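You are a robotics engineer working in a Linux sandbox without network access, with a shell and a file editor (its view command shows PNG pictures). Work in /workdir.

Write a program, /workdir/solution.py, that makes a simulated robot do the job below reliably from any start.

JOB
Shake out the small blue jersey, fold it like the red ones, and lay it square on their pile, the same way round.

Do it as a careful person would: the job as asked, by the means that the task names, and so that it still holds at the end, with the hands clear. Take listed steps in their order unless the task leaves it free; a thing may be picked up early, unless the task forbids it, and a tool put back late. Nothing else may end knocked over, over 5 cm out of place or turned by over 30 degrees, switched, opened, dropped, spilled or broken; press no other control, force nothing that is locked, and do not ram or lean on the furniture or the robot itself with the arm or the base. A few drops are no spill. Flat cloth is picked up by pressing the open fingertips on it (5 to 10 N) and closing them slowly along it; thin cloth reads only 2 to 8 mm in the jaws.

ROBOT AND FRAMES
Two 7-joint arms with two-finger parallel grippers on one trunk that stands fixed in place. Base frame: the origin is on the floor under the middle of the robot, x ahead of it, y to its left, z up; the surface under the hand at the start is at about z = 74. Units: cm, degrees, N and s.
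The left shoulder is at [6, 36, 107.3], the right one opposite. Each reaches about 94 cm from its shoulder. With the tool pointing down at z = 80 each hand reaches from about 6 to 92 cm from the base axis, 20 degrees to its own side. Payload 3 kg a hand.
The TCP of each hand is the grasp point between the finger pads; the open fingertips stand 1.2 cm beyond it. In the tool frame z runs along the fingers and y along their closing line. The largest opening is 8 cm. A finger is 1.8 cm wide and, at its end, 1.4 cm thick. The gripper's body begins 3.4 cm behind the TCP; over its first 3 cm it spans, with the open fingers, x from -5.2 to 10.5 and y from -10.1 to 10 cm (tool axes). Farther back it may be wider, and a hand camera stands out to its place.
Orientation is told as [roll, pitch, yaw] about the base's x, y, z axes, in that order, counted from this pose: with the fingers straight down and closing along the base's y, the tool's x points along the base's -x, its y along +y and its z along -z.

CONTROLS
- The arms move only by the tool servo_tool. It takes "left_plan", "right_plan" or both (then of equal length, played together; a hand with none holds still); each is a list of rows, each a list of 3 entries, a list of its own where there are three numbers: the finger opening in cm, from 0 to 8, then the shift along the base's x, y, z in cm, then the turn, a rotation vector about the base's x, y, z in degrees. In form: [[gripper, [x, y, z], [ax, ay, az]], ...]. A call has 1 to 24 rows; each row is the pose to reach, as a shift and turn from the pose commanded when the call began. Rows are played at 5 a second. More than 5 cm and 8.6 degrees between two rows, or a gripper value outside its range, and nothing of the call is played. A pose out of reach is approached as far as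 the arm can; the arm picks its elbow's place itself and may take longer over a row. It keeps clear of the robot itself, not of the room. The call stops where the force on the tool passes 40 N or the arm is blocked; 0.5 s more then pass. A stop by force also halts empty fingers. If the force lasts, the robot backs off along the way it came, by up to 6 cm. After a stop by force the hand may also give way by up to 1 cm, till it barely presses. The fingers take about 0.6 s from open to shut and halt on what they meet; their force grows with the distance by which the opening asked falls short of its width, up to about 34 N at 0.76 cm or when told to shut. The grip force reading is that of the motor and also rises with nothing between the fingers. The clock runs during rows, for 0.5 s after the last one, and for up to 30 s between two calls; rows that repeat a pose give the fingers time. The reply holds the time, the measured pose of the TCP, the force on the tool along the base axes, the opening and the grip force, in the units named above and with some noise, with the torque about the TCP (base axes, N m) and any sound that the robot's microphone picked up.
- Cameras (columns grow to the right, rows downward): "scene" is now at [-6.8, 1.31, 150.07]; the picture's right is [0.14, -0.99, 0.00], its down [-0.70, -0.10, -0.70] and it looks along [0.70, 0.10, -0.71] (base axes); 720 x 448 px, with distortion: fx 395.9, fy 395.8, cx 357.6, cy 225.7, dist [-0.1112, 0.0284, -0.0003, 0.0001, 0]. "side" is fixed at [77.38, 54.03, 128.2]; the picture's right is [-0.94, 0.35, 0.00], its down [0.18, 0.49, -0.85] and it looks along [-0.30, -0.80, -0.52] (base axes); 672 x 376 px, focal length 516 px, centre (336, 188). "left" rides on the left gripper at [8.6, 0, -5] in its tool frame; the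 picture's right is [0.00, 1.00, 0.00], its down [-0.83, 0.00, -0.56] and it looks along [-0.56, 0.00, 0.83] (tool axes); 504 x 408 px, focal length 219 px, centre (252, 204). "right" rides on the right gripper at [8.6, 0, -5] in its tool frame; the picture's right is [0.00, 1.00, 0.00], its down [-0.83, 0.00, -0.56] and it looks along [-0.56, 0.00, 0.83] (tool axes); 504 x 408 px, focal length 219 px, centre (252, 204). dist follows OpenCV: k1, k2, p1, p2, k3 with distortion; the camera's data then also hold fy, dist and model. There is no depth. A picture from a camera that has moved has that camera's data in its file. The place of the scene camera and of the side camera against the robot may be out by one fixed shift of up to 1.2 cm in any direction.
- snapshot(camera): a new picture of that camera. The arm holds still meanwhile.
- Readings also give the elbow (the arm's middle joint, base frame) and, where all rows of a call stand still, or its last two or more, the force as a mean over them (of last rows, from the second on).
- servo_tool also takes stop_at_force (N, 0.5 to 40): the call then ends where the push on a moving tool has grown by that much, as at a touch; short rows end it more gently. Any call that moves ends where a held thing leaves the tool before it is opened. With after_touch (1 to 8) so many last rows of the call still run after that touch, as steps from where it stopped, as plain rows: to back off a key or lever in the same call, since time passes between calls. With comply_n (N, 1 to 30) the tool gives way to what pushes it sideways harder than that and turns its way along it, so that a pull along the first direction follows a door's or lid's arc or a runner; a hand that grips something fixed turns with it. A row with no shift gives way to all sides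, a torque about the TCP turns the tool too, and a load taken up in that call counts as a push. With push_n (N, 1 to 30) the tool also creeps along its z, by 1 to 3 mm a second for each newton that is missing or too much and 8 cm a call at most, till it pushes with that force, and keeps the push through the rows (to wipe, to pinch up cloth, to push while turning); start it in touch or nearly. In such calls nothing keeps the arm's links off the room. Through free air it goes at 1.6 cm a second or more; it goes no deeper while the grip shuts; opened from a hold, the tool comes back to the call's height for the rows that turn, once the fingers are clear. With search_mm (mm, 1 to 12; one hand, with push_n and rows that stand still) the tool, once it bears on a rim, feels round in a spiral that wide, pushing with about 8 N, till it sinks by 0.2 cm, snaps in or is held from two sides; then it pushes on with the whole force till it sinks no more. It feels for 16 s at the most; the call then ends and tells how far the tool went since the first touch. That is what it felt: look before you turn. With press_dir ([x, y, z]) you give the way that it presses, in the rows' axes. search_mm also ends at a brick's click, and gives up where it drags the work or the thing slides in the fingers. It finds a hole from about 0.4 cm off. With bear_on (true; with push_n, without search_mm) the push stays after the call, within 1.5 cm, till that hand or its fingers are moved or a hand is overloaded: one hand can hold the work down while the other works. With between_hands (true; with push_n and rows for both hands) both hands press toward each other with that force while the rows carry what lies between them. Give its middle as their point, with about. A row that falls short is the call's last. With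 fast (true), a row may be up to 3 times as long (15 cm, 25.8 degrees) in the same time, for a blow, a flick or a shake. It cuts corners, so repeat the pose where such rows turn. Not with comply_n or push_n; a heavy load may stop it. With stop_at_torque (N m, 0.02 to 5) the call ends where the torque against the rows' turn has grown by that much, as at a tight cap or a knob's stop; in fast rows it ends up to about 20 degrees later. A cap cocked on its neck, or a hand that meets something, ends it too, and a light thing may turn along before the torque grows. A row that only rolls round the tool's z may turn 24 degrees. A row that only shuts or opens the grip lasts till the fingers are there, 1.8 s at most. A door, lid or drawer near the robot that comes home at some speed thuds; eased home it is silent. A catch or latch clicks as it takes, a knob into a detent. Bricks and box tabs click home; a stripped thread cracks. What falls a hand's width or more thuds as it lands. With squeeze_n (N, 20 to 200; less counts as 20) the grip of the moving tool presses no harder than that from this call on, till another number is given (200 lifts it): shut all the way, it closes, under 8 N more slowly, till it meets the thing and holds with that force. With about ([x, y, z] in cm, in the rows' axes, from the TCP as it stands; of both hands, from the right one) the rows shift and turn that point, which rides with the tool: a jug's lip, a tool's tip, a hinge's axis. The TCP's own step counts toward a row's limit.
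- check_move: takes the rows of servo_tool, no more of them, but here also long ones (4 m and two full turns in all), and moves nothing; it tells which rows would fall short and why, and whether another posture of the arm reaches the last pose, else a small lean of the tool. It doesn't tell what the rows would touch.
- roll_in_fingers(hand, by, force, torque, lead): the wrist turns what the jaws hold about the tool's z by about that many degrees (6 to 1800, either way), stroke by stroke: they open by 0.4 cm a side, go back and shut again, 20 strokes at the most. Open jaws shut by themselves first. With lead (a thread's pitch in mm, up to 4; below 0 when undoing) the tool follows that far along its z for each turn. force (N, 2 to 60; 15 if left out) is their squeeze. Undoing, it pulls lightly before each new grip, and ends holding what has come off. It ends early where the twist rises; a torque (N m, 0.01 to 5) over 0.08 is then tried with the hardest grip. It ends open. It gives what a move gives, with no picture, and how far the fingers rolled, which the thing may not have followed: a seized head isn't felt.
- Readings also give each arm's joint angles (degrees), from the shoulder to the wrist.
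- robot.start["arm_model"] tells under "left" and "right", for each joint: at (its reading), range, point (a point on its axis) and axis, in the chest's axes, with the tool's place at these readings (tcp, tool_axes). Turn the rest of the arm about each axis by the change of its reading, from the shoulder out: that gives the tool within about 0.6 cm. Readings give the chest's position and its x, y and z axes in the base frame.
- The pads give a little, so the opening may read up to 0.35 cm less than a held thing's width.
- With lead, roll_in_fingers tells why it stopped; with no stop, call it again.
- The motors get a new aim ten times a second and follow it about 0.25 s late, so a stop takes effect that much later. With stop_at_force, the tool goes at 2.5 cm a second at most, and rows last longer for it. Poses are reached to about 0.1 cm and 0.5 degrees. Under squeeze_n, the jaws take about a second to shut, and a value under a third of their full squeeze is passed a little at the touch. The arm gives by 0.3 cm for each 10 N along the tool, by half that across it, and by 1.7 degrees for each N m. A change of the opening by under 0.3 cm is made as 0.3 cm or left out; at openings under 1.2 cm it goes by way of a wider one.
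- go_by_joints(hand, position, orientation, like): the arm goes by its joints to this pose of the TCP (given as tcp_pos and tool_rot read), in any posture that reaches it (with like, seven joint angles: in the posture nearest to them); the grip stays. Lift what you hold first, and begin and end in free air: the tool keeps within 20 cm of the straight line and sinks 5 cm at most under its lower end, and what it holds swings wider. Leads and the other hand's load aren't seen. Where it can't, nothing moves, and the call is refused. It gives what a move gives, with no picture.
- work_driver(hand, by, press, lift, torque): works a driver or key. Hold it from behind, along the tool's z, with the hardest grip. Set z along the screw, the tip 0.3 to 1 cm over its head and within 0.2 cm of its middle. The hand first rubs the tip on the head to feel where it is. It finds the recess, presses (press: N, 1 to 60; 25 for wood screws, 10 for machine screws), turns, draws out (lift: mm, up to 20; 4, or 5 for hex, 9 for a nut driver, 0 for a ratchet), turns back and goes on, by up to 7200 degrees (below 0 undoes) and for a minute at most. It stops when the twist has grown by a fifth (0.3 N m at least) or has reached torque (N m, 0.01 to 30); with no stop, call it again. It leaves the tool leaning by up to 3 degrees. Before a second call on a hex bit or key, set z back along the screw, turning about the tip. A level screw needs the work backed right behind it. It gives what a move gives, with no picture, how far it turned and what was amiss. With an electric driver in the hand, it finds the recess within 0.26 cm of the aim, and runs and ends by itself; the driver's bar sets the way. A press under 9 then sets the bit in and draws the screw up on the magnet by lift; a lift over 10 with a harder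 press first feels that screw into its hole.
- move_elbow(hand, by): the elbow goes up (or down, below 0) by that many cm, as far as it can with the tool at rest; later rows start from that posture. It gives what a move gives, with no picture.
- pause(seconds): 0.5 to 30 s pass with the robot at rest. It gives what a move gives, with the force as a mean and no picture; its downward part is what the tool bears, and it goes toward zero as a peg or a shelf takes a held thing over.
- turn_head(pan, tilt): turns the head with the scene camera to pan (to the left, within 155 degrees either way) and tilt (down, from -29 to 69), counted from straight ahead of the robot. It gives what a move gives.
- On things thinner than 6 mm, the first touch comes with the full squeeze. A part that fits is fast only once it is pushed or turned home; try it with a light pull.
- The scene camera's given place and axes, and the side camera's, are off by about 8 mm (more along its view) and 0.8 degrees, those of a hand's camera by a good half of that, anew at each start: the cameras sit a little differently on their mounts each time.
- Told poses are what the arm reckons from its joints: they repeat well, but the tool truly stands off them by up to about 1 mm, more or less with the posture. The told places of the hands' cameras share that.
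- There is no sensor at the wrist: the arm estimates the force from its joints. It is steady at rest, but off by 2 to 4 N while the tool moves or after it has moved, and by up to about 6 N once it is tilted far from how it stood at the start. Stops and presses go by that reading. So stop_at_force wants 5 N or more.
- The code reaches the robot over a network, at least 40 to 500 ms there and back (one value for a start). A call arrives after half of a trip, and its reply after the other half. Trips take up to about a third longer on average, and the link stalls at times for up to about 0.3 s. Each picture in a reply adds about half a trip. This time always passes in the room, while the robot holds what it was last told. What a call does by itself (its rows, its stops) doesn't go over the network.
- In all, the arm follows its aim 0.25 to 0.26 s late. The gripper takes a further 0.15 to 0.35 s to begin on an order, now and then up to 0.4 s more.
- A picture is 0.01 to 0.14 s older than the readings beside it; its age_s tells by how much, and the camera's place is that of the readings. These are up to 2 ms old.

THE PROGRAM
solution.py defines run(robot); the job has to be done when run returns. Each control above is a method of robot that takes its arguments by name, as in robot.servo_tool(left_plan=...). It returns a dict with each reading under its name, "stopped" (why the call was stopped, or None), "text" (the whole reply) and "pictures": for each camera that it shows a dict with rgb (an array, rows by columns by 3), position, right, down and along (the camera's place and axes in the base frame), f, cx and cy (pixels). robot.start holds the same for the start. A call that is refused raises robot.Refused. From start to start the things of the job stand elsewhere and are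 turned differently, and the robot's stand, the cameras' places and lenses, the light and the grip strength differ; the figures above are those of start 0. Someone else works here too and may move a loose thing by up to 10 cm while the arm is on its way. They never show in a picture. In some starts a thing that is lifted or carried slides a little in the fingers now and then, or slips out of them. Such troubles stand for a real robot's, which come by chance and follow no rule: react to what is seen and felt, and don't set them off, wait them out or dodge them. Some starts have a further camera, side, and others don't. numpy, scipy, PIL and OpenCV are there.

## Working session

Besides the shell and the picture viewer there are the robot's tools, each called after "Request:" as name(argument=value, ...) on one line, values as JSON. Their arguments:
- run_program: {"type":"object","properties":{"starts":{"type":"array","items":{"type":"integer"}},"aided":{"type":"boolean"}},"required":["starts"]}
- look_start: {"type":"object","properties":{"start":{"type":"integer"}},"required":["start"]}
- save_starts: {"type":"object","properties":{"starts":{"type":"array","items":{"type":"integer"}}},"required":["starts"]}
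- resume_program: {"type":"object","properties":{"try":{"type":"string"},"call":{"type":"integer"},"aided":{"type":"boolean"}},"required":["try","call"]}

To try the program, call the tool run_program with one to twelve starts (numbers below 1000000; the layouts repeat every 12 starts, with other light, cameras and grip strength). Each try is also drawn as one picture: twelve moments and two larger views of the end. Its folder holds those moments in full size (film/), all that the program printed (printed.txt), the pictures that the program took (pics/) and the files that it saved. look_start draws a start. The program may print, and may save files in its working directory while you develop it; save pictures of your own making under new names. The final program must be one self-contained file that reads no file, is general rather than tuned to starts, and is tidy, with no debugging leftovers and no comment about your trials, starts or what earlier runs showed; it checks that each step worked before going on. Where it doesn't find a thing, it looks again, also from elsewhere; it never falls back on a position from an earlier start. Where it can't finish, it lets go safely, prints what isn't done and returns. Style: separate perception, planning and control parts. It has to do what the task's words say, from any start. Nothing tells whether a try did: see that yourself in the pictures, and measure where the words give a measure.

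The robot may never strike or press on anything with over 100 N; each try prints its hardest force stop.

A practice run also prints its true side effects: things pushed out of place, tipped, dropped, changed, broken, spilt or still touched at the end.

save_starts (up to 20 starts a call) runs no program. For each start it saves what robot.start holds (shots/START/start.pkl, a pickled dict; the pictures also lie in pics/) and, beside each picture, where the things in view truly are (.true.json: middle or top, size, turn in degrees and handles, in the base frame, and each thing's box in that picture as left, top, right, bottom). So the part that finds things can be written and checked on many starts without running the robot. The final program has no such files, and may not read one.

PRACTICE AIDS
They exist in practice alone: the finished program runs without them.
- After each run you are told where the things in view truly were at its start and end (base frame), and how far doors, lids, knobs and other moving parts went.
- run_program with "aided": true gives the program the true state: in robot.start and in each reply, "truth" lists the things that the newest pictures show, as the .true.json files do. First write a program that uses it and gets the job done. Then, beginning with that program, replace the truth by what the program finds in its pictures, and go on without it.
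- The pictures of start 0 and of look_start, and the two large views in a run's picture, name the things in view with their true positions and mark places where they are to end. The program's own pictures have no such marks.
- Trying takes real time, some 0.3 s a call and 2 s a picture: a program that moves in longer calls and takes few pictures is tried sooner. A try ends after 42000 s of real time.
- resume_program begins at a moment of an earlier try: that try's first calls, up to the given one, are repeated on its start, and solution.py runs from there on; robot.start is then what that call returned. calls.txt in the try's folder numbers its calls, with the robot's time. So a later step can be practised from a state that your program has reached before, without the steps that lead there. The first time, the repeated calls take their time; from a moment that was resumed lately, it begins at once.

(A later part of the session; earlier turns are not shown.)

```bash
cd /workdir; ls; wc -l src/*.py; cat src/10_head.py; cat src/20_perception.py
```

```text
__pycache__
dev
keep
pics
runs
shots
solution.py
src
start0
view
   52 src/10_head.py
  354 src/20_perception.py
  259 src/30_planning.py
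  177 src/40_control.py
  401 src/50_job.py
 1243 total
"""Shake out the blue jersey, fold it and lay it square on the pile of red ones.

The hands take the jersey by its cuffs, shake it and lay it on its front.  They fold in the sides
and the sleeves, and carry the collar over onto the hem.  Only one hand reaches the pile where it
stands, so the pile is slid up to the folded jersey, takes it on, and is slid back to its place.

Units are cm, degrees and N, in the robot's base frame.  Places on the jersey are told as
(u, v): u runs from the collar to the hem, v to the left of its middle line.
"""
from contextlib import suppress
from dataclasses import dataclass, replace

import cv2
import numpy as np
from scipy import ndimage
from scipy.spatial.transform import Rotation

TABLE_Z = 74.0
HANDS = ("left", "right")
SIDE = {"left": 1, "right": -1}
OTHER = {"left": "right", "right": "left"}


class Setback(Exception):
    """A step did not work out."""


class FaceUp(Setback):
    """The jersey lies flat, but on its back."""


def require(condition, trouble):
    if not condition:
        raise Setback(trouble)


def unit(vector):
    return np.asarray(vector, float) / max(np.linalg.norm(vector), 1e-9)


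def heading(vector):
    return float(np.degrees(np.arctan2(vector[1], vector[0])))


def direction(angle):
    return np.array([np.cos(np.radians(angle)), np.sin(np.radians(angle))])


def wrap(angle, period=360.0, around=0.0):
    """The angle, shifted by whole periods to lie nearest to `around`."""
    return (angle - around + period / 2) % period - period / 2 + around


# ============================================================================ perception

def project(picture, points):
    """Pixel places of points in the base frame, and whether they lie before the camera."""
    offset = np.asarray(points, float) - picture["position"]
    depth = offset @ np.asarray(picture["along"])
    x = offset @ np.asarray(picture["right"]) / np.maximum(depth, 1e-3)
    y = offset @ np.asarray(picture["down"]) / np.maximum(depth, 1e-3)
    k1, k2, p1, p2, k3 = picture.get("dist", np.zeros(5))
    r2 = np.minimum(x * x + y * y, 2.5)
    radial = 1 + r2 * (k1 + r2 * (k2 + r2 * k3))
    column = x * radial + 2 * p1 * x * y + p2 * (r2 + 2 * x * x)
    row = y * radial + p1 * (r2 + 2 * y * y) + 2 * p2 * x * y
    return (picture["cx"] + picture["f"] * column,
            picture["cy"] + picture.get("fy", picture["f"]) * row, depth > 1)


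def is_blue(rgb):
    r, g, b = np.moveaxis(rgb, -1, 0)
    total = r + g + b + 20
    return ((b - r) / total > 0.04) & ((b - g) / total > 0.025)


def is_red(rgb):
    r, g, b = np.moveaxis(rgb, -1, 0)
    return (r > 25) & (g < 0.58 * r) & (g - b < 0.3 * (r - b))


def is_pale(rgb):
    r, g, b = np.moveaxis(rgb, -1, 0)
    return (b > 0.58 * r) & (r > 0.9 * b) & (r > 85)


def is_wood(rgb):
    r, g, b = np.moveaxis(rgb, -1, 0)
    return (r > 35) & (b < 0.6 * r) & (g > 0.58 * r) & (g - b > 0.3 * (r - b))


class TopView:
    """A picture redrawn as seen from straight above, on the level plane at height z."""

    CELL = 0.2
    WOOD = np.array([140.0, 103.0, 62.0])      # colours are balanced so that the table has this one

    def __init__(self, picture, z, centre, reach=(40, 50)):
        self.picture = picture
        xs = centre[0] + np.arange(-reach[0], reach[0], self.CELL)
        ys = centre[1] + np.arange(-reach[1], reach[1], self.CELL)
        self.xy = np.stack(np.meshgrid(xs, ys, indexing="ij"), axis=-1)
        column, row, ahead = project(picture, np.dstack([self.xy, np.full(self.xy.shape[:2], z)]))
        height, width = picture["rgb"].shape[:2]
        self.seen = ahead & (column >= 0) & (column < width - 1) & (row >= 0) & (row < height - 1)
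        self.rgb = cv2.remap(np.asarray(picture["rgb"], np.float32), column.astype(np.float32),
                             row.astype(np.float32), cv2.INTER_LINEAR)
        self.rgb = cv2.GaussianBlur(self.rgb, (0, 0), 0.8) * self.seen[..., None]
        wood = is_wood(self.rgb)
        if self.area(wood) > 100:
            self.rgb *= self.WOOD / np.median(self.rgb[wood], axis=0)

    def disk(self, radius):
        size = 2 * int(round(radius / self.CELL)) + 1
        return cv2.getStructuringElement(cv2.MORPH_ELLIPSE, (size, size))

    def opened(self, mask, radius):
        return cv2.morphologyEx(mask.astype(np.uint8), cv2.MORPH_OPEN, self.disk(radius)) > 0

    def closed(self, mask, radius):
        return cv2.morphologyEx(mask.astype(np.uint8), cv2.MORPH_CLOSE, self.disk(radius)) > 0

    def area(self, mask):
        return mask.sum() * self.CELL ** 2

    def patches(self, mask, least_area):
        """The connected parts of a mask, largest first."""
        labels, _ = ndimage.label(mask)
        areas = np.bincount(labels.ravel())[1:] * self.CELL ** 2
        return [labels == i + 1 for i in np.argsort(-areas) if areas[i] >= least_area]

    def garment(self, colour, least_area=30.0):
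        """The largest patch of that colour on the table, with its pale print; or None."""
        plain = self.opened(colour(self.rgb), 0.2)
        wood = is_wood(self.rgb)
        pale = cv2.dilate(is_pale(self.rgb).astype(np.uint8), self.disk(0.6)) > 0
        whole = plain | (self.closed(plain, 2.5) & pale)
        for patch in self.patches(self.opened(whole, 0.4), least_area):
            rim = (cv2.dilate(patch.astype(np.uint8), self.disk(3.0)) > 0) & ~patch & self.seen
            if wood[rim].mean() > 0.35 or is_red(self.rgb)[rim].mean() > 0.1:
                return ndimage.binary_fill_holes(patch)
        return None


@dataclass
class Box:
    """An outline as a rectangle that lies within 45 degrees of the base's axes."""

    centre: np.ndarray
    size: np.ndarray
    yaw: float

    @classmethod
    def around(cls, points):
        angle = wrap(cv2.minAreaRect(points.astype(np.float32))[2], 90.0)
        axes = np.array([direction(angle), direction(angle + 90)])
        low, high = np.percentile(points @ axes.T, [0.5, 99.5], axis=0)
        return cls((low + high) / 2 @ axes, (high - low) * 1.01 + TopView.CELL, angle)

    @property
    def axes(self):
        return np.array([direction(self.yaw), direction(self.yaw + 90)])

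    def at(self, along, across):
        """The point that lies so far from the middle along the box's axes."""
        return self.centre + np.array([along, across]) @ self.axes

    def local(self, points):
        return (points - self.centre) @ self.axes.T

    def overhang(self, points):
        """How far the points reach beyond each of the four sides; below 0 where they fall short."""
        low, high = np.percentile(self.local(points), [0.2, 99.8], axis=0)
        return np.append(-low, high) - np.tile(self.size / 2, 2)

    def jut(self, points):
        """How far anything sticks out beyond the main line of the side that it is on."""
        local, juts = self.local(points), []
        for axis in (0, 1):
            lanes = np.round(local[:, 1 - axis])
            for side in (1, -1):
                rim = [np.max(side * local[lanes == lane, axis]) for lane in np.unique(lanes)]
                juts.append(np.max(rim) - np.median(rim))
        return max(juts)


def outline(view, mask):
    """The rim of a mask as points 0.25 cm apart, counter-clockwise."""
    contours = cv2.findContours(mask.astype(np.uint8), cv2.RETR_EXTERNAL, cv2.CHAIN_APPROX_NONE)[0]
    cells = max(contours, key=len)[:, 0]
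    rim = ndimage.gaussian_filter1d(view.xy[cells[:, 1], cells[:, 0]], 1.5, axis=0, mode="wrap")
    if np.sum(rim[:, 0] * np.roll(rim[:, 1], -1) - rim[:, 1] * np.roll(rim[:, 0], -1)) < 0:
        rim = rim[::-1]
    run = np.append(0, np.cumsum(np.linalg.norm(np.diff(rim, axis=0), axis=1)))
    even = np.arange(0, run[-1], 0.25)
    return np.stack([np.interp(even, run, rim[:, 0]), np.interp(even, run, rim[:, 1])], axis=-1)


@dataclass
class End:
    """A free end of cloth: its tip and the direction from there into the cloth."""

    tip: np.ndarray
    inward: np.ndarray

    def at(self, depth):
        return self.tip + depth * self.inward


def find_lobes(view, mask):
    """Ends that peep out from under a heap, the plainest first.

    Such an end shows as a small bulge beside a notch in the rim, away from the heap's corners.
    """
    rim = outline(view, mask)
    fine, middle, coarse = (ndimage.gaussian_filter1d(rim, width / 0.25, axis=0, mode="wrap")
                            for width in (0.5, 1.5, 3.0))
    ahead = np.roll(coarse, -1, axis=0) - np.roll(coarse, 1, axis=0)
    inward = np.stack([-ahead[:, 1], ahead[:, 0]], axis=-1) / np.linalg.norm(ahead, axis=1)[:, None]
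    bulge = np.sum((middle - fine) * inward, axis=1)
    bend = np.sum((coarse - middle) * inward, axis=1)
    notch = np.maximum(0.01, ndimage.maximum_filter1d(-bulge, 33, mode="wrap"))
    score = bulge * notch / np.maximum(0.5, bend) ** 2
    peaks = np.flatnonzero(score == ndimage.maximum_filter1d(score, 25, mode="wrap"))
    lobes = []
    for peak in peaks[np.argsort(-score[peaks])]:
        near = np.arange(peak - 5, peak + 6) % len(rim)
        crest = near[np.argmax(bend[near])]
        lobes.append(End(middle[crest], inward[crest]))
    return lobes


def find_end(points, how_far_out):
    """The end of a strip of cloth, at the points that lie farthest out."""
    close = np.linalg.norm(points - points[np.argmax(how_far_out)], axis=1) < 7
    tip = points[close & (how_far_out > how_far_out.max() - 1.5)].mean(axis=0)
    for _ in range(3):
        near = points[np.linalg.norm(points - tip, axis=1) < 8]
        inward = unit(near.mean(axis=0) - tip)
        depth = (near - tip) @ inward
        rim = np.percentile(depth, 2)
        last = depth < rim + 2.5
        tip = near[last].mean(axis=0) + (rim - depth[last].mean()) * inward
    return End(tip, inward)


def find_slender_end(view, mask, side=0):
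    """The end of the longest narrow strip that lies off the rest of the cloth, or None.

    With `side`, only strips on the left (1) or on the right (-1) count.
    """
    bulk = view.opened(mask, 4.5)
    if not bulk.any():
        return None
    points = view.xy[mask]
    away = ndimage.distance_transform_edt(~bulk)[mask] * view.CELL
    away[side * (points[:, 1] - points[:, 1].mean()) < 0] = 0
    return find_end(points, away) if away.max() > 7 else None


def find_table_edge(view, y):
    """The x of the table's near edge, about that y."""
    strip = np.abs(view.xy[0, :, 1] - y) < 12
    bare = is_wood(view.rgb)[:, strip].mean(axis=1) > 0.25
    require(bare.any(), "the table is not to be seen")
    runs, _ = ndimage.label(bare)
    return view.xy[runs == np.argmax(np.bincount(runs)[1:]) + 1, 0, 0].min()


def find_height(pictures, xy):
    """The z at which two pictures from different places agree about what lies around xy."""
    heights = np.arange(TABLE_Z, TABLE_Z + 16, 0.2)
    likeness = [np.corrcoef([TopView(picture, z, xy, (6, 6)).rgb[..., 1].ravel() for picture in pictures])[0, 1]
                for z in heights]
    return heights[np.nanargmax(likeness)]


def find_print(view, mask):
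    """The points of the pale print that shows on a garment; only its front has one."""
    return view.xy[view.opened(is_pale(view.rgb) & mask, 0.3)]


def shows_front(view, mask):
    return len(find_print(view, mask)) * view.CELL ** 2 > 30


def find_collar_side(view, mask):
    """The way from a folded garment's middle to its collar, where the print leaves most room."""
    return unit(view.xy[mask].mean(axis=0) - find_print(view, mask).mean(axis=0))


def find_hem_corners(points):
    """The two corners at the far end, by the hand on their side."""
    points = points[points[:, 0] > np.percentile(points[:, 0], 99) - 8]
    corners = {}
    for hand in HANDS:
        out = points @ unit((1, SIDE[hand]))
        corners[hand] = points[out > out.max() - 0.3].mean(axis=0)
    return corners


@dataclass
class Body:
    """The frame of a jersey that lies flat: the middle of its collar, and the way to its hem."""

    collar: np.ndarray
    down: np.ndarray
    length: float

    @classmethod
    def find(cls, points):
        """The frame of a jersey whose hem lies away from the robot."""
        corners = find_hem_corners(points)
        hem = cls((corners["left"] + corners["right"]) / 2,
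                  direction(heading(corners["left"] - corners["right"]) - 90), 0.0)
        middles = [hem.at(u, hem.middle(points, u, u + 1)) for u in np.arange(-14.0, -1.0)]
        waist = np.mean(middles, axis=0)
        rough = cls(waist, unit(hem.down + unit(middles[-1] - middles[0])), 0.0)
        collar = np.mean(list(rough.collar_tips(points).values()), axis=0)
        return cls(collar, unit(waist - collar), 0.0).remeasured(points)

    @property
    def left(self):
        return np.array([-self.down[1], self.down[0]])

    def at(self, u, v):
        return self.collar + u * self.down + v * self.left

    def local(self, points):
        return (points - self.collar) @ self.down, (points - self.collar) @ self.left

    def collar_tips(self, points):
        """The two points of the neckline, by the hand on their side."""
        u, v = self.local(points)
        tips = {}
        for hand in HANDS:
            lane = np.abs(v - 5 * SIDE[hand]) < 3
            require(lane.any(), "the collar is not to be seen")
            tips[hand] = points[lane & (u < u[lane].min() + 0.5)].mean(axis=0)
        return tips

    def remeasured(self, points):
        """The frame that runs the same way, with the collar and the hem where the points have them."""
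        body = replace(self, collar=np.mean(list(self.collar_tips(points).values()), axis=0))
        u, v = body.local(points)
        return replace(body, length=np.percentile(u[np.abs(v) < 7], 99.6))

    def midway(self, points):
        """The frame that runs midway between the edges of a jersey whose sides are folded in."""
        upper, lower = (self.at(u, self.middle(points, u - 5, u + 5)) for u in (9, self.length - 7))
        down = unit(lower - upper)
        return Body(upper - ((upper - self.collar) @ down) * down, down, self.length)

    def edge(self, points, side, first, last):
        """How far the cloth's edge on that side lies from the middle line, between two u."""
        u, v = self.local(points)
        return float(np.median([np.max(side * v[np.abs(u - at) < 0.5], initial=0)
                                for at in np.arange(first, last)]))

    def middle(self, points, first, last):
        """The v halfway between the cloth's two edges, between two u."""
        return (self.edge(points, 1, first, last) - self.edge(points, -1, first, last)) / 2

    def find_cuff(self, points, side):
        """The end of the sleeve that lies off the body on that side."""
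        points = points[side * self.local(points)[1] > 0]
        u, v = self.local(points)
        sleeve = (side * v > 16.5) | ((side * v > 8) & (u < 0))
        require(sleeve.sum() * TopView.CELL ** 2 > 8, "a sleeve is hidden")
        return find_end(points, np.where(sleeve, np.hypot(u - 9, v - side * 12), 0))


def find_fold_flaw(view, mask, pile, leeway=1.0):
    """What is amiss with a folded jersey, compared with those on the pile; or None."""
    points = view.xy[mask]
    packet = Box.around(points)
    longer, wider = packet.size - pile.size
    if not (-2.0 * leeway < longer < 2.5 and -1.5 < wider < 2.5):
        return "the jersey is not folded to the size of the red ones"
    if view.area(mask) < (1 - 0.13 * leeway) * packet.size.prod() or abs(packet.yaw - pile.yaw) > 10 * leeway:
        return "the jersey is not folded square"
    if packet.jut(points) > 1.4 * leeway:
        return "a part of the jersey sticks out"
    if not shows_front(view, mask):
        return "the jersey's front is not on top"
    motif = Box.around(find_print(view, mask))
    along, across = packet.local(motif.centre)
    if abs(across) > 1.3 * leeway or abs(motif.yaw - packet.yaw) > 9 * leeway:
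        return "the jersey's collar is not in the middle"
    if along < -2.2 - 1.1 * leeway:
        return "the jersey's collar does not lie on its hem"
    if motif.size[1] < 0.8 * pile.size[1]:
        return "the jersey's front is not smooth"
    return None


def find_stack_flaw(view, mask, pile, pile_z):
    """What is amiss with the way that the folded jersey lies on the pile; or None."""
    if np.abs(pile.overhang(view.xy[mask])).max() > 2.2:
        return "the jersey does not lie square on the pile"
    below = TopView(view.picture, pile_z, pile.centre, (20, 20))
    red = below.xy[below.opened(is_red(below.rgb), 0.4)]
    if len(red) and pile.overhang(red).max() > 2.2:
        return "the red jerseys have slid apart"
    return None
```

```bash
cd /workdir; cat src/30_planning.py; cat src/40_control.py
```

```text
# ============================================================================ planning

FINGER = 1.2                                   # the fingertips stand so far beyond the TCP
ON_CLOTH = TABLE_Z + FINGER + 0.3              # TCP height with the fingertips on flat cloth
MIDDLE_YAW = {"left": -50.0, "right": 50.0}    # each wrist turns about 150 degrees either way
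UPRIGHT = (0.0, 0.0)
CUFF_SPAN = 33.0                               # each cuff from the middle, with the sleeves taut
RUN_UP = 11.0                                  # room between the pile and the folded jersey
P = dict(spread=28.5, short=1.5, exit=(2.8, 2.4, 2.8, 4.0), slant=34.0, ease=0.5, smooth=33.0)


def to(xy=None, z=None, yaw=None, lean=None, grip=None):
    """A waypoint; what is left out stays as it was.  `lean` tips the fingers toward (x, y)."""
    x, y = (None, None) if xy is None else xy
    lean_x, lean_y = (None, None) if lean is None else lean
    return np.array([x, y, z, yaw, lean_x, lean_y, grip], float)


def tool_rotation(yaw, lean):
    """The tool's turn from the pose with the fingers straight down."""
    return (Rotation.from_rotvec([lean[1], -lean[0], 0], degrees=True)
            * Rotation.from_euler("z", yaw, degrees=True))


def wrist_yaw(hand, yaw):
    """That yaw within the wrist's range, else the one that closes along the same line."""
    yaw = wrap(yaw, around=MIDDLE_YAW[hand])
    return yaw if abs(yaw - MIDDLE_YAW[hand]) < 150 else wrap(yaw, 180.0, MIDDLE_YAW[hand])


@dataclass
class Spot:
    """Where and how a hand pinches."""

    xy: np.ndarray
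    yaw: float
    opening: float
    inward: np.ndarray                         # the way from the cloth's edge into the cloth
    lean: tuple = UPRIGHT
    drift: float = 0.0                         # how far the hand goes inward as the fingers close

    def deeper(self):
        return replace(self, xy=self.xy + 0.7 * self.inward, opening=self.opening + 0.7)

    def closing(self):
        """The waypoints that shut the fingers."""
        if not self.drift:
            return [to(grip=0.0)]
        return [to(self.xy + share * self.drift * self.inward, grip=(1 - share) * self.opening)
                for share in (0.35, 0.7, 1.0, 1.0)]


def across_end(hand, end, depth):
    """A pinch that gathers an end of cloth from both its sides."""
    return Spot(end.at(depth), wrist_yaw(hand, heading(end.inward)), 3.5, end.inward)


def first_holds(sleeve, lobes, left_first):
    """The hands and pinches with which a jersey may be taken up, the best first."""
    holds = [(hand, across_end(hand, lobe, 1.3)) for lobe in lobes for hand in ("right", "left")]
    if sleeve is None:
        return holds
    return [(hand, across_end(hand, sleeve, 2.5)) for hand in HANDS[::1 if left_first else -1]] + holds


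def beside(hand, ahead, lean=10.0):
    """The yaw and lean of a hand that closes along `ahead`, its wrist clear of the other's."""
    yaw = heading(ahead) - 90 * SIDE[hand]
    return yaw, lean * direction(yaw)


def park(hand, middle, others=()):
    """The waypoint where a hand waits, farther out if the other one comes near it at those y."""
    side = SIDE[hand]
    nearest, farthest = (36.0, 60.0) if hand == "left" else (30.0, 36.0)
    out = max([nearest] + [side * (y - middle) + 27.0 for y in others])
    return to((52.0, middle + side * min(out, farthest)), TABLE_Z + 32, -90.0 * side, UPRIGHT)


def abreast(middle, half_span, points):
    """The same path of (x, z) for both hands, left and right of a middle line."""
    return {hand: [to((x, middle + SIDE[hand] * half_span), z, lean=UPRIGHT) for x, z in points]
            for hand in HANDS}


def plan_trail(hand, z, y, height):
    """Lifts the jersey and draws it aside to y, so that its lowest end trails on the table."""
    return [to(z=max(z, TABLE_Z + 22)),
            to((52, y - 40 * SIDE[hand]), TABLE_Z + height + 10, -90 * SIDE[hand], UPRIGHT),
            to((52, y), TABLE_Z + height, lean=UPRIGHT)]


def plan_shake(middle, near):
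    """Paths that stretch the jersey between its cuffs, shake it and draw it onto the table."""
    high, low = TABLE_Z + 46, TABLE_Z + 34
    stretch = {hand: [to((58, middle + SIDE[hand] * CUFF_SPAN), high, -90 * SIDE[hand], UPRIGHT)]
               for hand in HANDS}
    shake = [(58, low), (58, low), (58, high), (58, high)] * 3
    down = [(near + 34, low), (near + 32, low - 4), (near + 6, TABLE_Z + 6), (near, TABLE_Z + 3.5)]
    return stretch, abreast(middle, CUFF_SPAN, shake), abreast(middle, CUFF_SPAN, down)


def hem_spots(corners):
    """Pinches that close along the diagonals of the hem's corners."""
    left = unit(corners["left"] - corners["right"])
    down = direction(heading(left) - 90)
    return {hand: Spot(corners[hand] - 1.8 * down - 1.6 * SIDE[hand] * left,
                       heading(down) - 45 * SIDE[hand], 3.0, -unit(down + SIDE[hand] * left))
            for hand in HANDS}


def plan_lay(held, middle, x):
    """Lifts the hem till the jersey hangs over x, and lays it out from the collar on."""
    half_span = np.linalg.norm(held["left"] - held["right"]) / 2
    course = [(x, TABLE_Z + 22), (x, TABLE_Z + 38), (x + 1, TABLE_Z + 34), (x + 31, TABLE_Z + 5),
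              (x + 36, ON_CLOTH + 1.8)]
    paths = abreast(middle, half_span, [(np.mean([held[hand][0] for hand in HANDS]), TABLE_Z + 4)] + course)
    for hand in HANDS:
        paths[hand][1][3] = -45 * SIDE[hand]
    return paths


def plan_tuck(hand, body, points, half_width):
    """The pinch, the carry and the way out that fold in a side near the hem; None if it is in."""
    side, u = SIDE[hand], body.length - 6.7
    edge = body.edge(points, side, u - 1, u + 2)
    start, end = edge - 1.5, 2 * half_width + 2.2 - edge
    if edge < half_width + 3.0:
        return None

    def at(v, height):
        return to(body.at(u, side * v), ON_CLOTH + height)

    return (Spot(body.at(u, side * start), heading(body.down) - side * 180, 3.0, -side * body.left),
            [at(start - 2, 3.0), at(end + 1, 2.5), at(end, 0.9)],
            [to(grip=2.5), at(end - 1.5, 1.5), to(z=ON_CLOTH + 8)])


class SleevePlan:
    """The paths of a hand that folds in the sleeve on its side, and the body's edge with it.

    Drawn straight across the back, the sleeve pulls the armpit in; drawn aslant, the shoulder.
    """

    SHOULDER = np.array([4.5, 3.5])            # (u, v) of the shoulder's tip once it is folded in
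    REACH = (10.0, 15.0)                       # the cuff's way past the middle line, least and most
    LENGTH = (26.0, 29.0)                      # the cuff's distance from the shoulder, likewise

    def __init__(self, hand, body):
        self.side, self.body = SIDE[hand], body

    def at(self, u, v, height, yaw=None):
        yaw = None if yaw is None else heading(self.body.down) + self.side * yaw
        return to(self.body.at(u, self.side * v), ON_CLOTH + height, yaw, UPRIGHT)

    def out(self):
        return [to(z=ON_CLOTH + 4), self.at(7, 30, 5, -85), self.at(19, P['smooth'], 4.5, -115)]

    def back(self):
        return [self.at(8, 30, 4.5, -85), self.at(-1, 26.5, 2.5, -60)]

    def spread(self):
        return [to(z=ON_CLOTH + 4), self.at(7, P['spread'], 6.5, -85), self.at(20.5, P['spread'], 7, -125)]

    def over(self):
        return [self.at(20.5, 22, 14, -145), self.at(20.5, 10, 17, -165), self.at(20, -8, 6.0, -205)]

    def across(self, reach):
        return [self.at(20, -reach, 4)]

    def aslant(self, length):
        return [self.at(*(self.SHOULDER + length * direction(-P['slant'])), 4)]

    def along(self, length):
        """Swings the cuff round the shoulder, so that the sleeve lies along the back."""
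        way = direction(-np.degrees(np.arcsin(7.8 / length)))
        return [self.at(*(self.SHOULDER + length * way), 1.6, -200)]


def collar_spots(body, tips):
    """Pinches just behind the two points of the neckline."""
    middle = np.mean([body.local(tip)[1] for tip in tips.values()])
    spots = {}
    for hand in HANDS:
        yaw, lean = beside(hand, body.down, 13.0)
        xy = body.at(body.local(tips[hand])[0] + 2.2, middle + 4.8 * SIDE[hand])
        spots[hand] = Spot(xy, yaw, 3.2, body.down, lean)
    return spots


def plan_half_fold(body, spot, held, tip):
    """The arc that takes the collar's tip from where it is held onto the hem, and the way out."""
    start, v = body.local(held)
    end = body.length - (start - body.local(tip)[0]) - 0.7 - P['short']
    radius = (end - start) / 2
    arc = [to(body.at(start + radius * (1 - np.cos(angle)), v),
              ON_CLOTH + P['exit'][1] * angle / np.pi + 0.85 * radius * np.sin(angle), lean=spot.lean)
           for angle in np.radians(np.arange(30, 181, 30))]
    return arc, [to(grip=P['exit'][0]), to(body.at(end + P['exit'][3], v), ON_CLOTH + P['exit'][2]), to(z=ON_CLOTH + 9)]


def fold_spots(packet):
    """Pinches round a folded jersey's fold, the outer finger standing lower than the inner one."""
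    ahead, spots = packet.axes[0], {}
    for hand in HANDS:
        yaw, lean = beside(hand, ahead)
        xy = packet.at(0.6 - packet.size[0] / 2, 6.3 * SIDE[hand])
        spots[hand] = Spot(xy, yaw, 4.5, ahead, lean + 12 * ahead, drift=1.5)
    return spots


def plan_draw(hand, held, packet, pile, pile_top):
    """Draws a folded jersey onto the pile, fold first, so high that only its open end rubs."""
    along, across = packet.local(held)
    end = pile.at(along + 0.4, across)
    way, top = unit(end - held), pile_top + FINGER
    yaw, lean = beside(hand, pile.axes[0])
    return [to(held + way, ON_CLOTH + 4), to(held + RUN_UP * way, top + 10, lean=lean),
            to(end - 3.2 * way, top + 10, yaw), to(end, top + 3.5)]


def rescue_spot(points, pile):
    """Where the left hand can pick up a jersey that lies on the pile or beside it."""
    away = np.linalg.norm(points - pile.centre, axis=1)
    if away.max() > 24:
        return across_end("left", find_end(points, away), 2.5)
    return Spot(points[away < away.min() + 6].mean(axis=0), -90.0, 5.0, pile.axes[0])


def plan_push(hand, pile, way, shift, laden, twist, room, reaches):
    """Paths (through the air, down beside the pile, along, away) that push the pile by `shift`.

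    Both open fingers bear on the side that faces away from `way`, and steer it through an S-bend
    where the shift is partly sideways.  With a garment on the pile the hand leans back, so that
    only its fingertips meet the lowest jersey.  Except on the pile's far side, the hand's camera
    is kept over the pile.  The hand is turned by `twist`, and comes down `room` from the pile.
    """
    z = TABLE_Z + (1.9 if laden else 2.8)
    yaw = wrist_yaw(hand, heading(way) + twist + (0 if way[0] < -0.7 else 180))
    behind = np.abs(pile.axes @ way) @ pile.size / 2 + (1.1 if laden else 0.7)
    room += 4.7 * abs(direction(twist)[1])
    ahead = shift @ way
    aside = shift - ahead * way

    def at(share, gap=0.0, rise=0.0):
        course = unit(ahead * way + aside * np.pi / 2 * np.sin(np.pi * share))
        centre = pile.centre + share * ahead * way + aside * (1 - np.cos(np.pi * share)) / 2
        xy = centre - (behind + gap) * course
        tip = 25.0 if laden else 0.0
        while tip > 15 and not reaches(hand, [*xy, z + rise], tip * course):
            tip -= 1
        return to(xy, z + rise, yaw + wrap(heading(course) - heading(way)), tip * course, 8.0)

    return ([at(0, -6.0, 17), at(0, -3.0, 13)],
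            [at(0, room, 9), at(0, room)],
            [at(share) for share in np.linspace(0, 1, int(ahead / 1.6) + 2)],
            [at(1, 2.5, 0.5), at(1, 2.5, 13)])


# ============================================================================ control

class Arms:
    """Moves both hands through waypoints (x, y, z, yaw, lean x, lean y, opening)."""

    CAMERA = np.array([-8.6, 0.0, 5.0])        # hand camera from the TCP, at yaw 0
    NEAREST = 46.0                             # nearer to its shoulder, a looking arm folds up
    WRIST_BACK, WRIST_ASIDE, ARM_LENGTH = 20.7, 8.8, 70.6

    def __init__(self, robot):
        self.robot = robot
        self.reading = robot.start
        self.pan = np.inf
        self.grip = {hand: min(8.0, robot.start[hand + "_gripper_width"]) for hand in HANDS}
        self.shoulder = {hand: np.add(robot.start["chest position"],
                                      robot.start["arm_model"][hand]["point"][0]) for hand in HANDS}

    def place(self, hand):
        return np.array(self.reading[hand + "_tcp_pos"], float)

    def places(self):
        """Where each hand is over the table."""
        return {hand: self.place(hand)[:2] for hand in HANDS}

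    def rotation(self, hand):
        return Rotation.from_euler("xyz", self.reading[hand + "_tool_rot"], degrees=True)

    def pose(self, hand):
        fingers = self.rotation(hand).apply([0, 0, -1])
        lean = unit(fingers[:2]) * np.degrees(np.arccos(np.clip(-fingers[2], -1, 1)))
        ahead = (tool_rotation(0, lean).inv() * self.rotation(hand)).apply([1, 0, 0])
        yaw = wrap(heading(ahead), around=MIDDLE_YAW[hand])
        return np.array([*self.place(hand), yaw, *lean, self.grip[hand]])

    def reaches(self, hand, place, lean=(0.0, 0.0)):
        fingers = tool_rotation(0, lean).apply([0, 0, -1])
        arm = np.asarray(place) - self.WRIST_BACK * fingers - self.shoulder[hand]
        along = arm @ fingers
        aside = np.linalg.norm(arm - along * fingers) - self.WRIST_ASIDE
        return np.hypot(along, aside) <= self.ARM_LENGTH

    def lean_to_reach(self, hand, place, lean=(0.0, 0.0), way=None):
        """`lean`, with as little more along `way` (else outward) as the arm needs to get there."""
        way = unit((place - self.shoulder[hand])[:2]) if way is None else way
        most = min(45.0, 23.0 + 4.0 * max(0.0, place[2] - TABLE_Z - 2.0))
        for more in np.arange(0.0, most):
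            if self.reaches(hand, place, np.add(lean, more * way)):
                return np.add(lean, more * way)
        raise Setback(f"the {hand} hand cannot reach {np.round(place)}")

    def move(self, paths, step=4.5, turn=8.0, hold=0, **options):
        """Takes each hand of `paths` through its waypoints, the hands in step."""
        now = {hand: self.pose(hand) for hand in paths}
        rows = []
        for index in range(max(map(len, paths.values()))):
            goal, count = {}, 1
            for hand, path in paths.items():
                wish = path[min(index, len(path) - 1)]
                goal[hand] = np.where(np.isnan(wish), now[hand], wish)
                goal[hand][4:6] = self.lean_to_reach(hand, goal[hand][:3], goal[hand][4:6])
                change = goal[hand] - now[hand]
                count = max(count, int(np.ceil(np.linalg.norm(change[:3]) / step)),
                            int(np.ceil(np.linalg.norm(change[3:6]) / turn)))
            for share in np.arange(1, count + 1) / count:
                rows.append({hand: np.append((now[hand] + share * (goal[hand] - now[hand]))[:6],
                                             goal[hand][6]) for hand in paths})
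            now = goal
        return self.play(rows + rows[-1:] * hold, **options)

    def travel(self, paths):
        """A brisk move through free air."""
        self.move(paths, step=9.0, turn=20.0, hold=1, fast=True)

    def play(self, rows, **options):
        """Plays rows of poses; tells whether a touch that was asked for ended them."""
        for first in range(0, len(rows), 24):
            chunk = rows[first:first + 24]
            plans = {hand + "_plan": [self.row(hand, row[hand]) for row in chunk] for hand in chunk[0]}
            self.reading = self.robot.servo_tool(**plans, **options)
            for hand, pose in chunk[-1].items():
                self.grip[hand] = pose[6]
            if self.reading["stopped"]:
                if "stop_at_force" in options:
                    return True
                raise Setback(self.reading["stopped"])
            for hand, pose in chunk[-1].items():
                if np.linalg.norm(pose[:3] - self.place(hand)) > 2.0:
                    raise Setback(f"the {hand} hand fell short of {np.round(pose[:3])}")
        return False

    def row(self, hand, pose):
        turn = tool_rotation(pose[3], pose[4:6]) * self.rotation(hand).inv()
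        return [float(pose[6]), (pose[:3] - self.place(hand)).tolist(),
                turn.as_rotvec(degrees=True).tolist()]

    def touch_down(self, hand, lowest):
        """Lowers the hand till it touches, to `lowest` at most; gives the z at which it presses."""
        touched = self.move({hand: [to(z=lowest)]}, step=0.5, stop_at_force=5)
        z = self.place(hand)[2]
        return min(z, max(z - 0.2, lowest)) if touched else z

    def level_lean(self, hand, spot):
        """The lean that reaches a spot on the table with both fingertips equally low."""
        way = direction(spot.yaw)
        way = way * np.sign(way @ (spot.xy - self.shoulder[hand][:2]))
        return self.lean_to_reach(hand, np.array([*spot.xy, TABLE_Z + FINGER]), spot.lean, way)

    def can_pinch(self, hand, spot):
        with suppress(Setback):
            self.level_lean(hand, spot)
            return True
        return False

    def pinch(self, spots, top=TABLE_Z + 1.0):
        """Presses the open fingertips on the cloth at each hand's spot and closes them along it."""
        self.travel({hand: [to(spot.xy, top + 9, spot.yaw, self.level_lean(hand, spot), spot.opening)]
                     for hand, spot in spots.items()})
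        for gap in (0.1, 0.0, -0.5):           # between the fingertips and the bare table
            self.move({hand: [to(spot.xy, top + FINGER + 0.5, lean=self.level_lean(hand, spot))]
                       for hand, spot in spots.items()})
            pressing = {hand: self.touch_down(hand, TABLE_Z + FINGER + gap) for hand in spots}
            with suppress(Setback):            # what counts is whether the jaws hold cloth
                self.move({hand: [to(z=pressing[hand])] + spot.closing() for hand, spot in spots.items()})
            spots = {hand: spot.deeper() for hand, spot in spots.items() if not self.holds(hand, 0.15)}
            if not spots:
                return
            self.move({hand: [to(z=self.place(hand)[2] + 0.5), to(grip=spot.opening), to(z=top + FINGER + 2)]
                       for hand, spot in spots.items()})
        raise Setback("the fingers close on nothing")

    def holds(self, hand, least=0.1):
        return self.grip[hand] == 0 and self.reading[hand + "_gripper_width"] > least

    def carry(self, paths, **options):
        """A move with cloth in the hands, which must still be there afterwards."""
        self.move(paths, **options)
        for hand in paths:
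            if self.grip[hand] == 0 and not self.holds(hand):
                raise Setback(f"the {hand} hand holds no cloth")

    def release(self, hands, opening=3.0, rise=7.0):
        self.move({hand: [to(grip=opening), to(z=self.place(hand)[2] + rise)] for hand in hands})

    def set_down(self, z):
        """Lowers both hands until what they hold bears on something at about z, and lets go."""
        self.move({hand: [to(z=z + FINGER)] for hand in HANDS}, step=0.35, stop_at_force=5)
        self.move({hand: [to(z=self.place(hand)[2] + 0.7), to(grip=4.0), to(z=self.place(hand)[2] + 8)]
                   for hand in HANDS})

    def let_go(self):
        """Lowers whatever the hands hold, opens them, and takes them up and apart."""
        lowest = TABLE_Z + 14
        high = [hand for hand in HANDS if self.holds(hand) and self.place(hand)[2] > lowest]
        if high:
            self.move({hand: [to(z=lowest)] for hand in high}, step=0.5, stop_at_force=10)
        apart = np.clip(15 - (self.place("left") - self.place("right"))[1] / 2, 0, 8)
        self.move({hand: [to(grip=4.0), to(xy + (0, SIDE[hand] * apart), max(self.place(hand)[2], lowest + 8))]
                   for hand, xy in self.places().items()})

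    def snapshot(self, camera):
        return self.robot.snapshot(camera=camera)["pictures"][camera]

    def glance(self, pan):
        """A picture from the head's camera, turned so far to the left."""
        if abs(self.pan - pan) > 1:
            self.reading, self.pan = self.robot.turn_head(pan=pan, tilt=45), pan
        return self.snapshot("scene")

    def over(self, hand, xy, z):
        """The waypoint that brings the hand's camera to that place, looking about straight down."""
        yaw, lean = -180.0 * SIDE[hand], (20.0, 0.0)
        place = np.array([*xy, z]) - tool_rotation(yaw, lean).apply(self.CAMERA)
        aside = place[1] - self.shoulder[hand][1]
        place[0] = max(place[0], self.shoulder[hand][0] + np.sqrt(max(0.0, self.NEAREST ** 2 - aside ** 2)))
        return to(place[:2], place[2], yaw, lean, grip=8.0)
```

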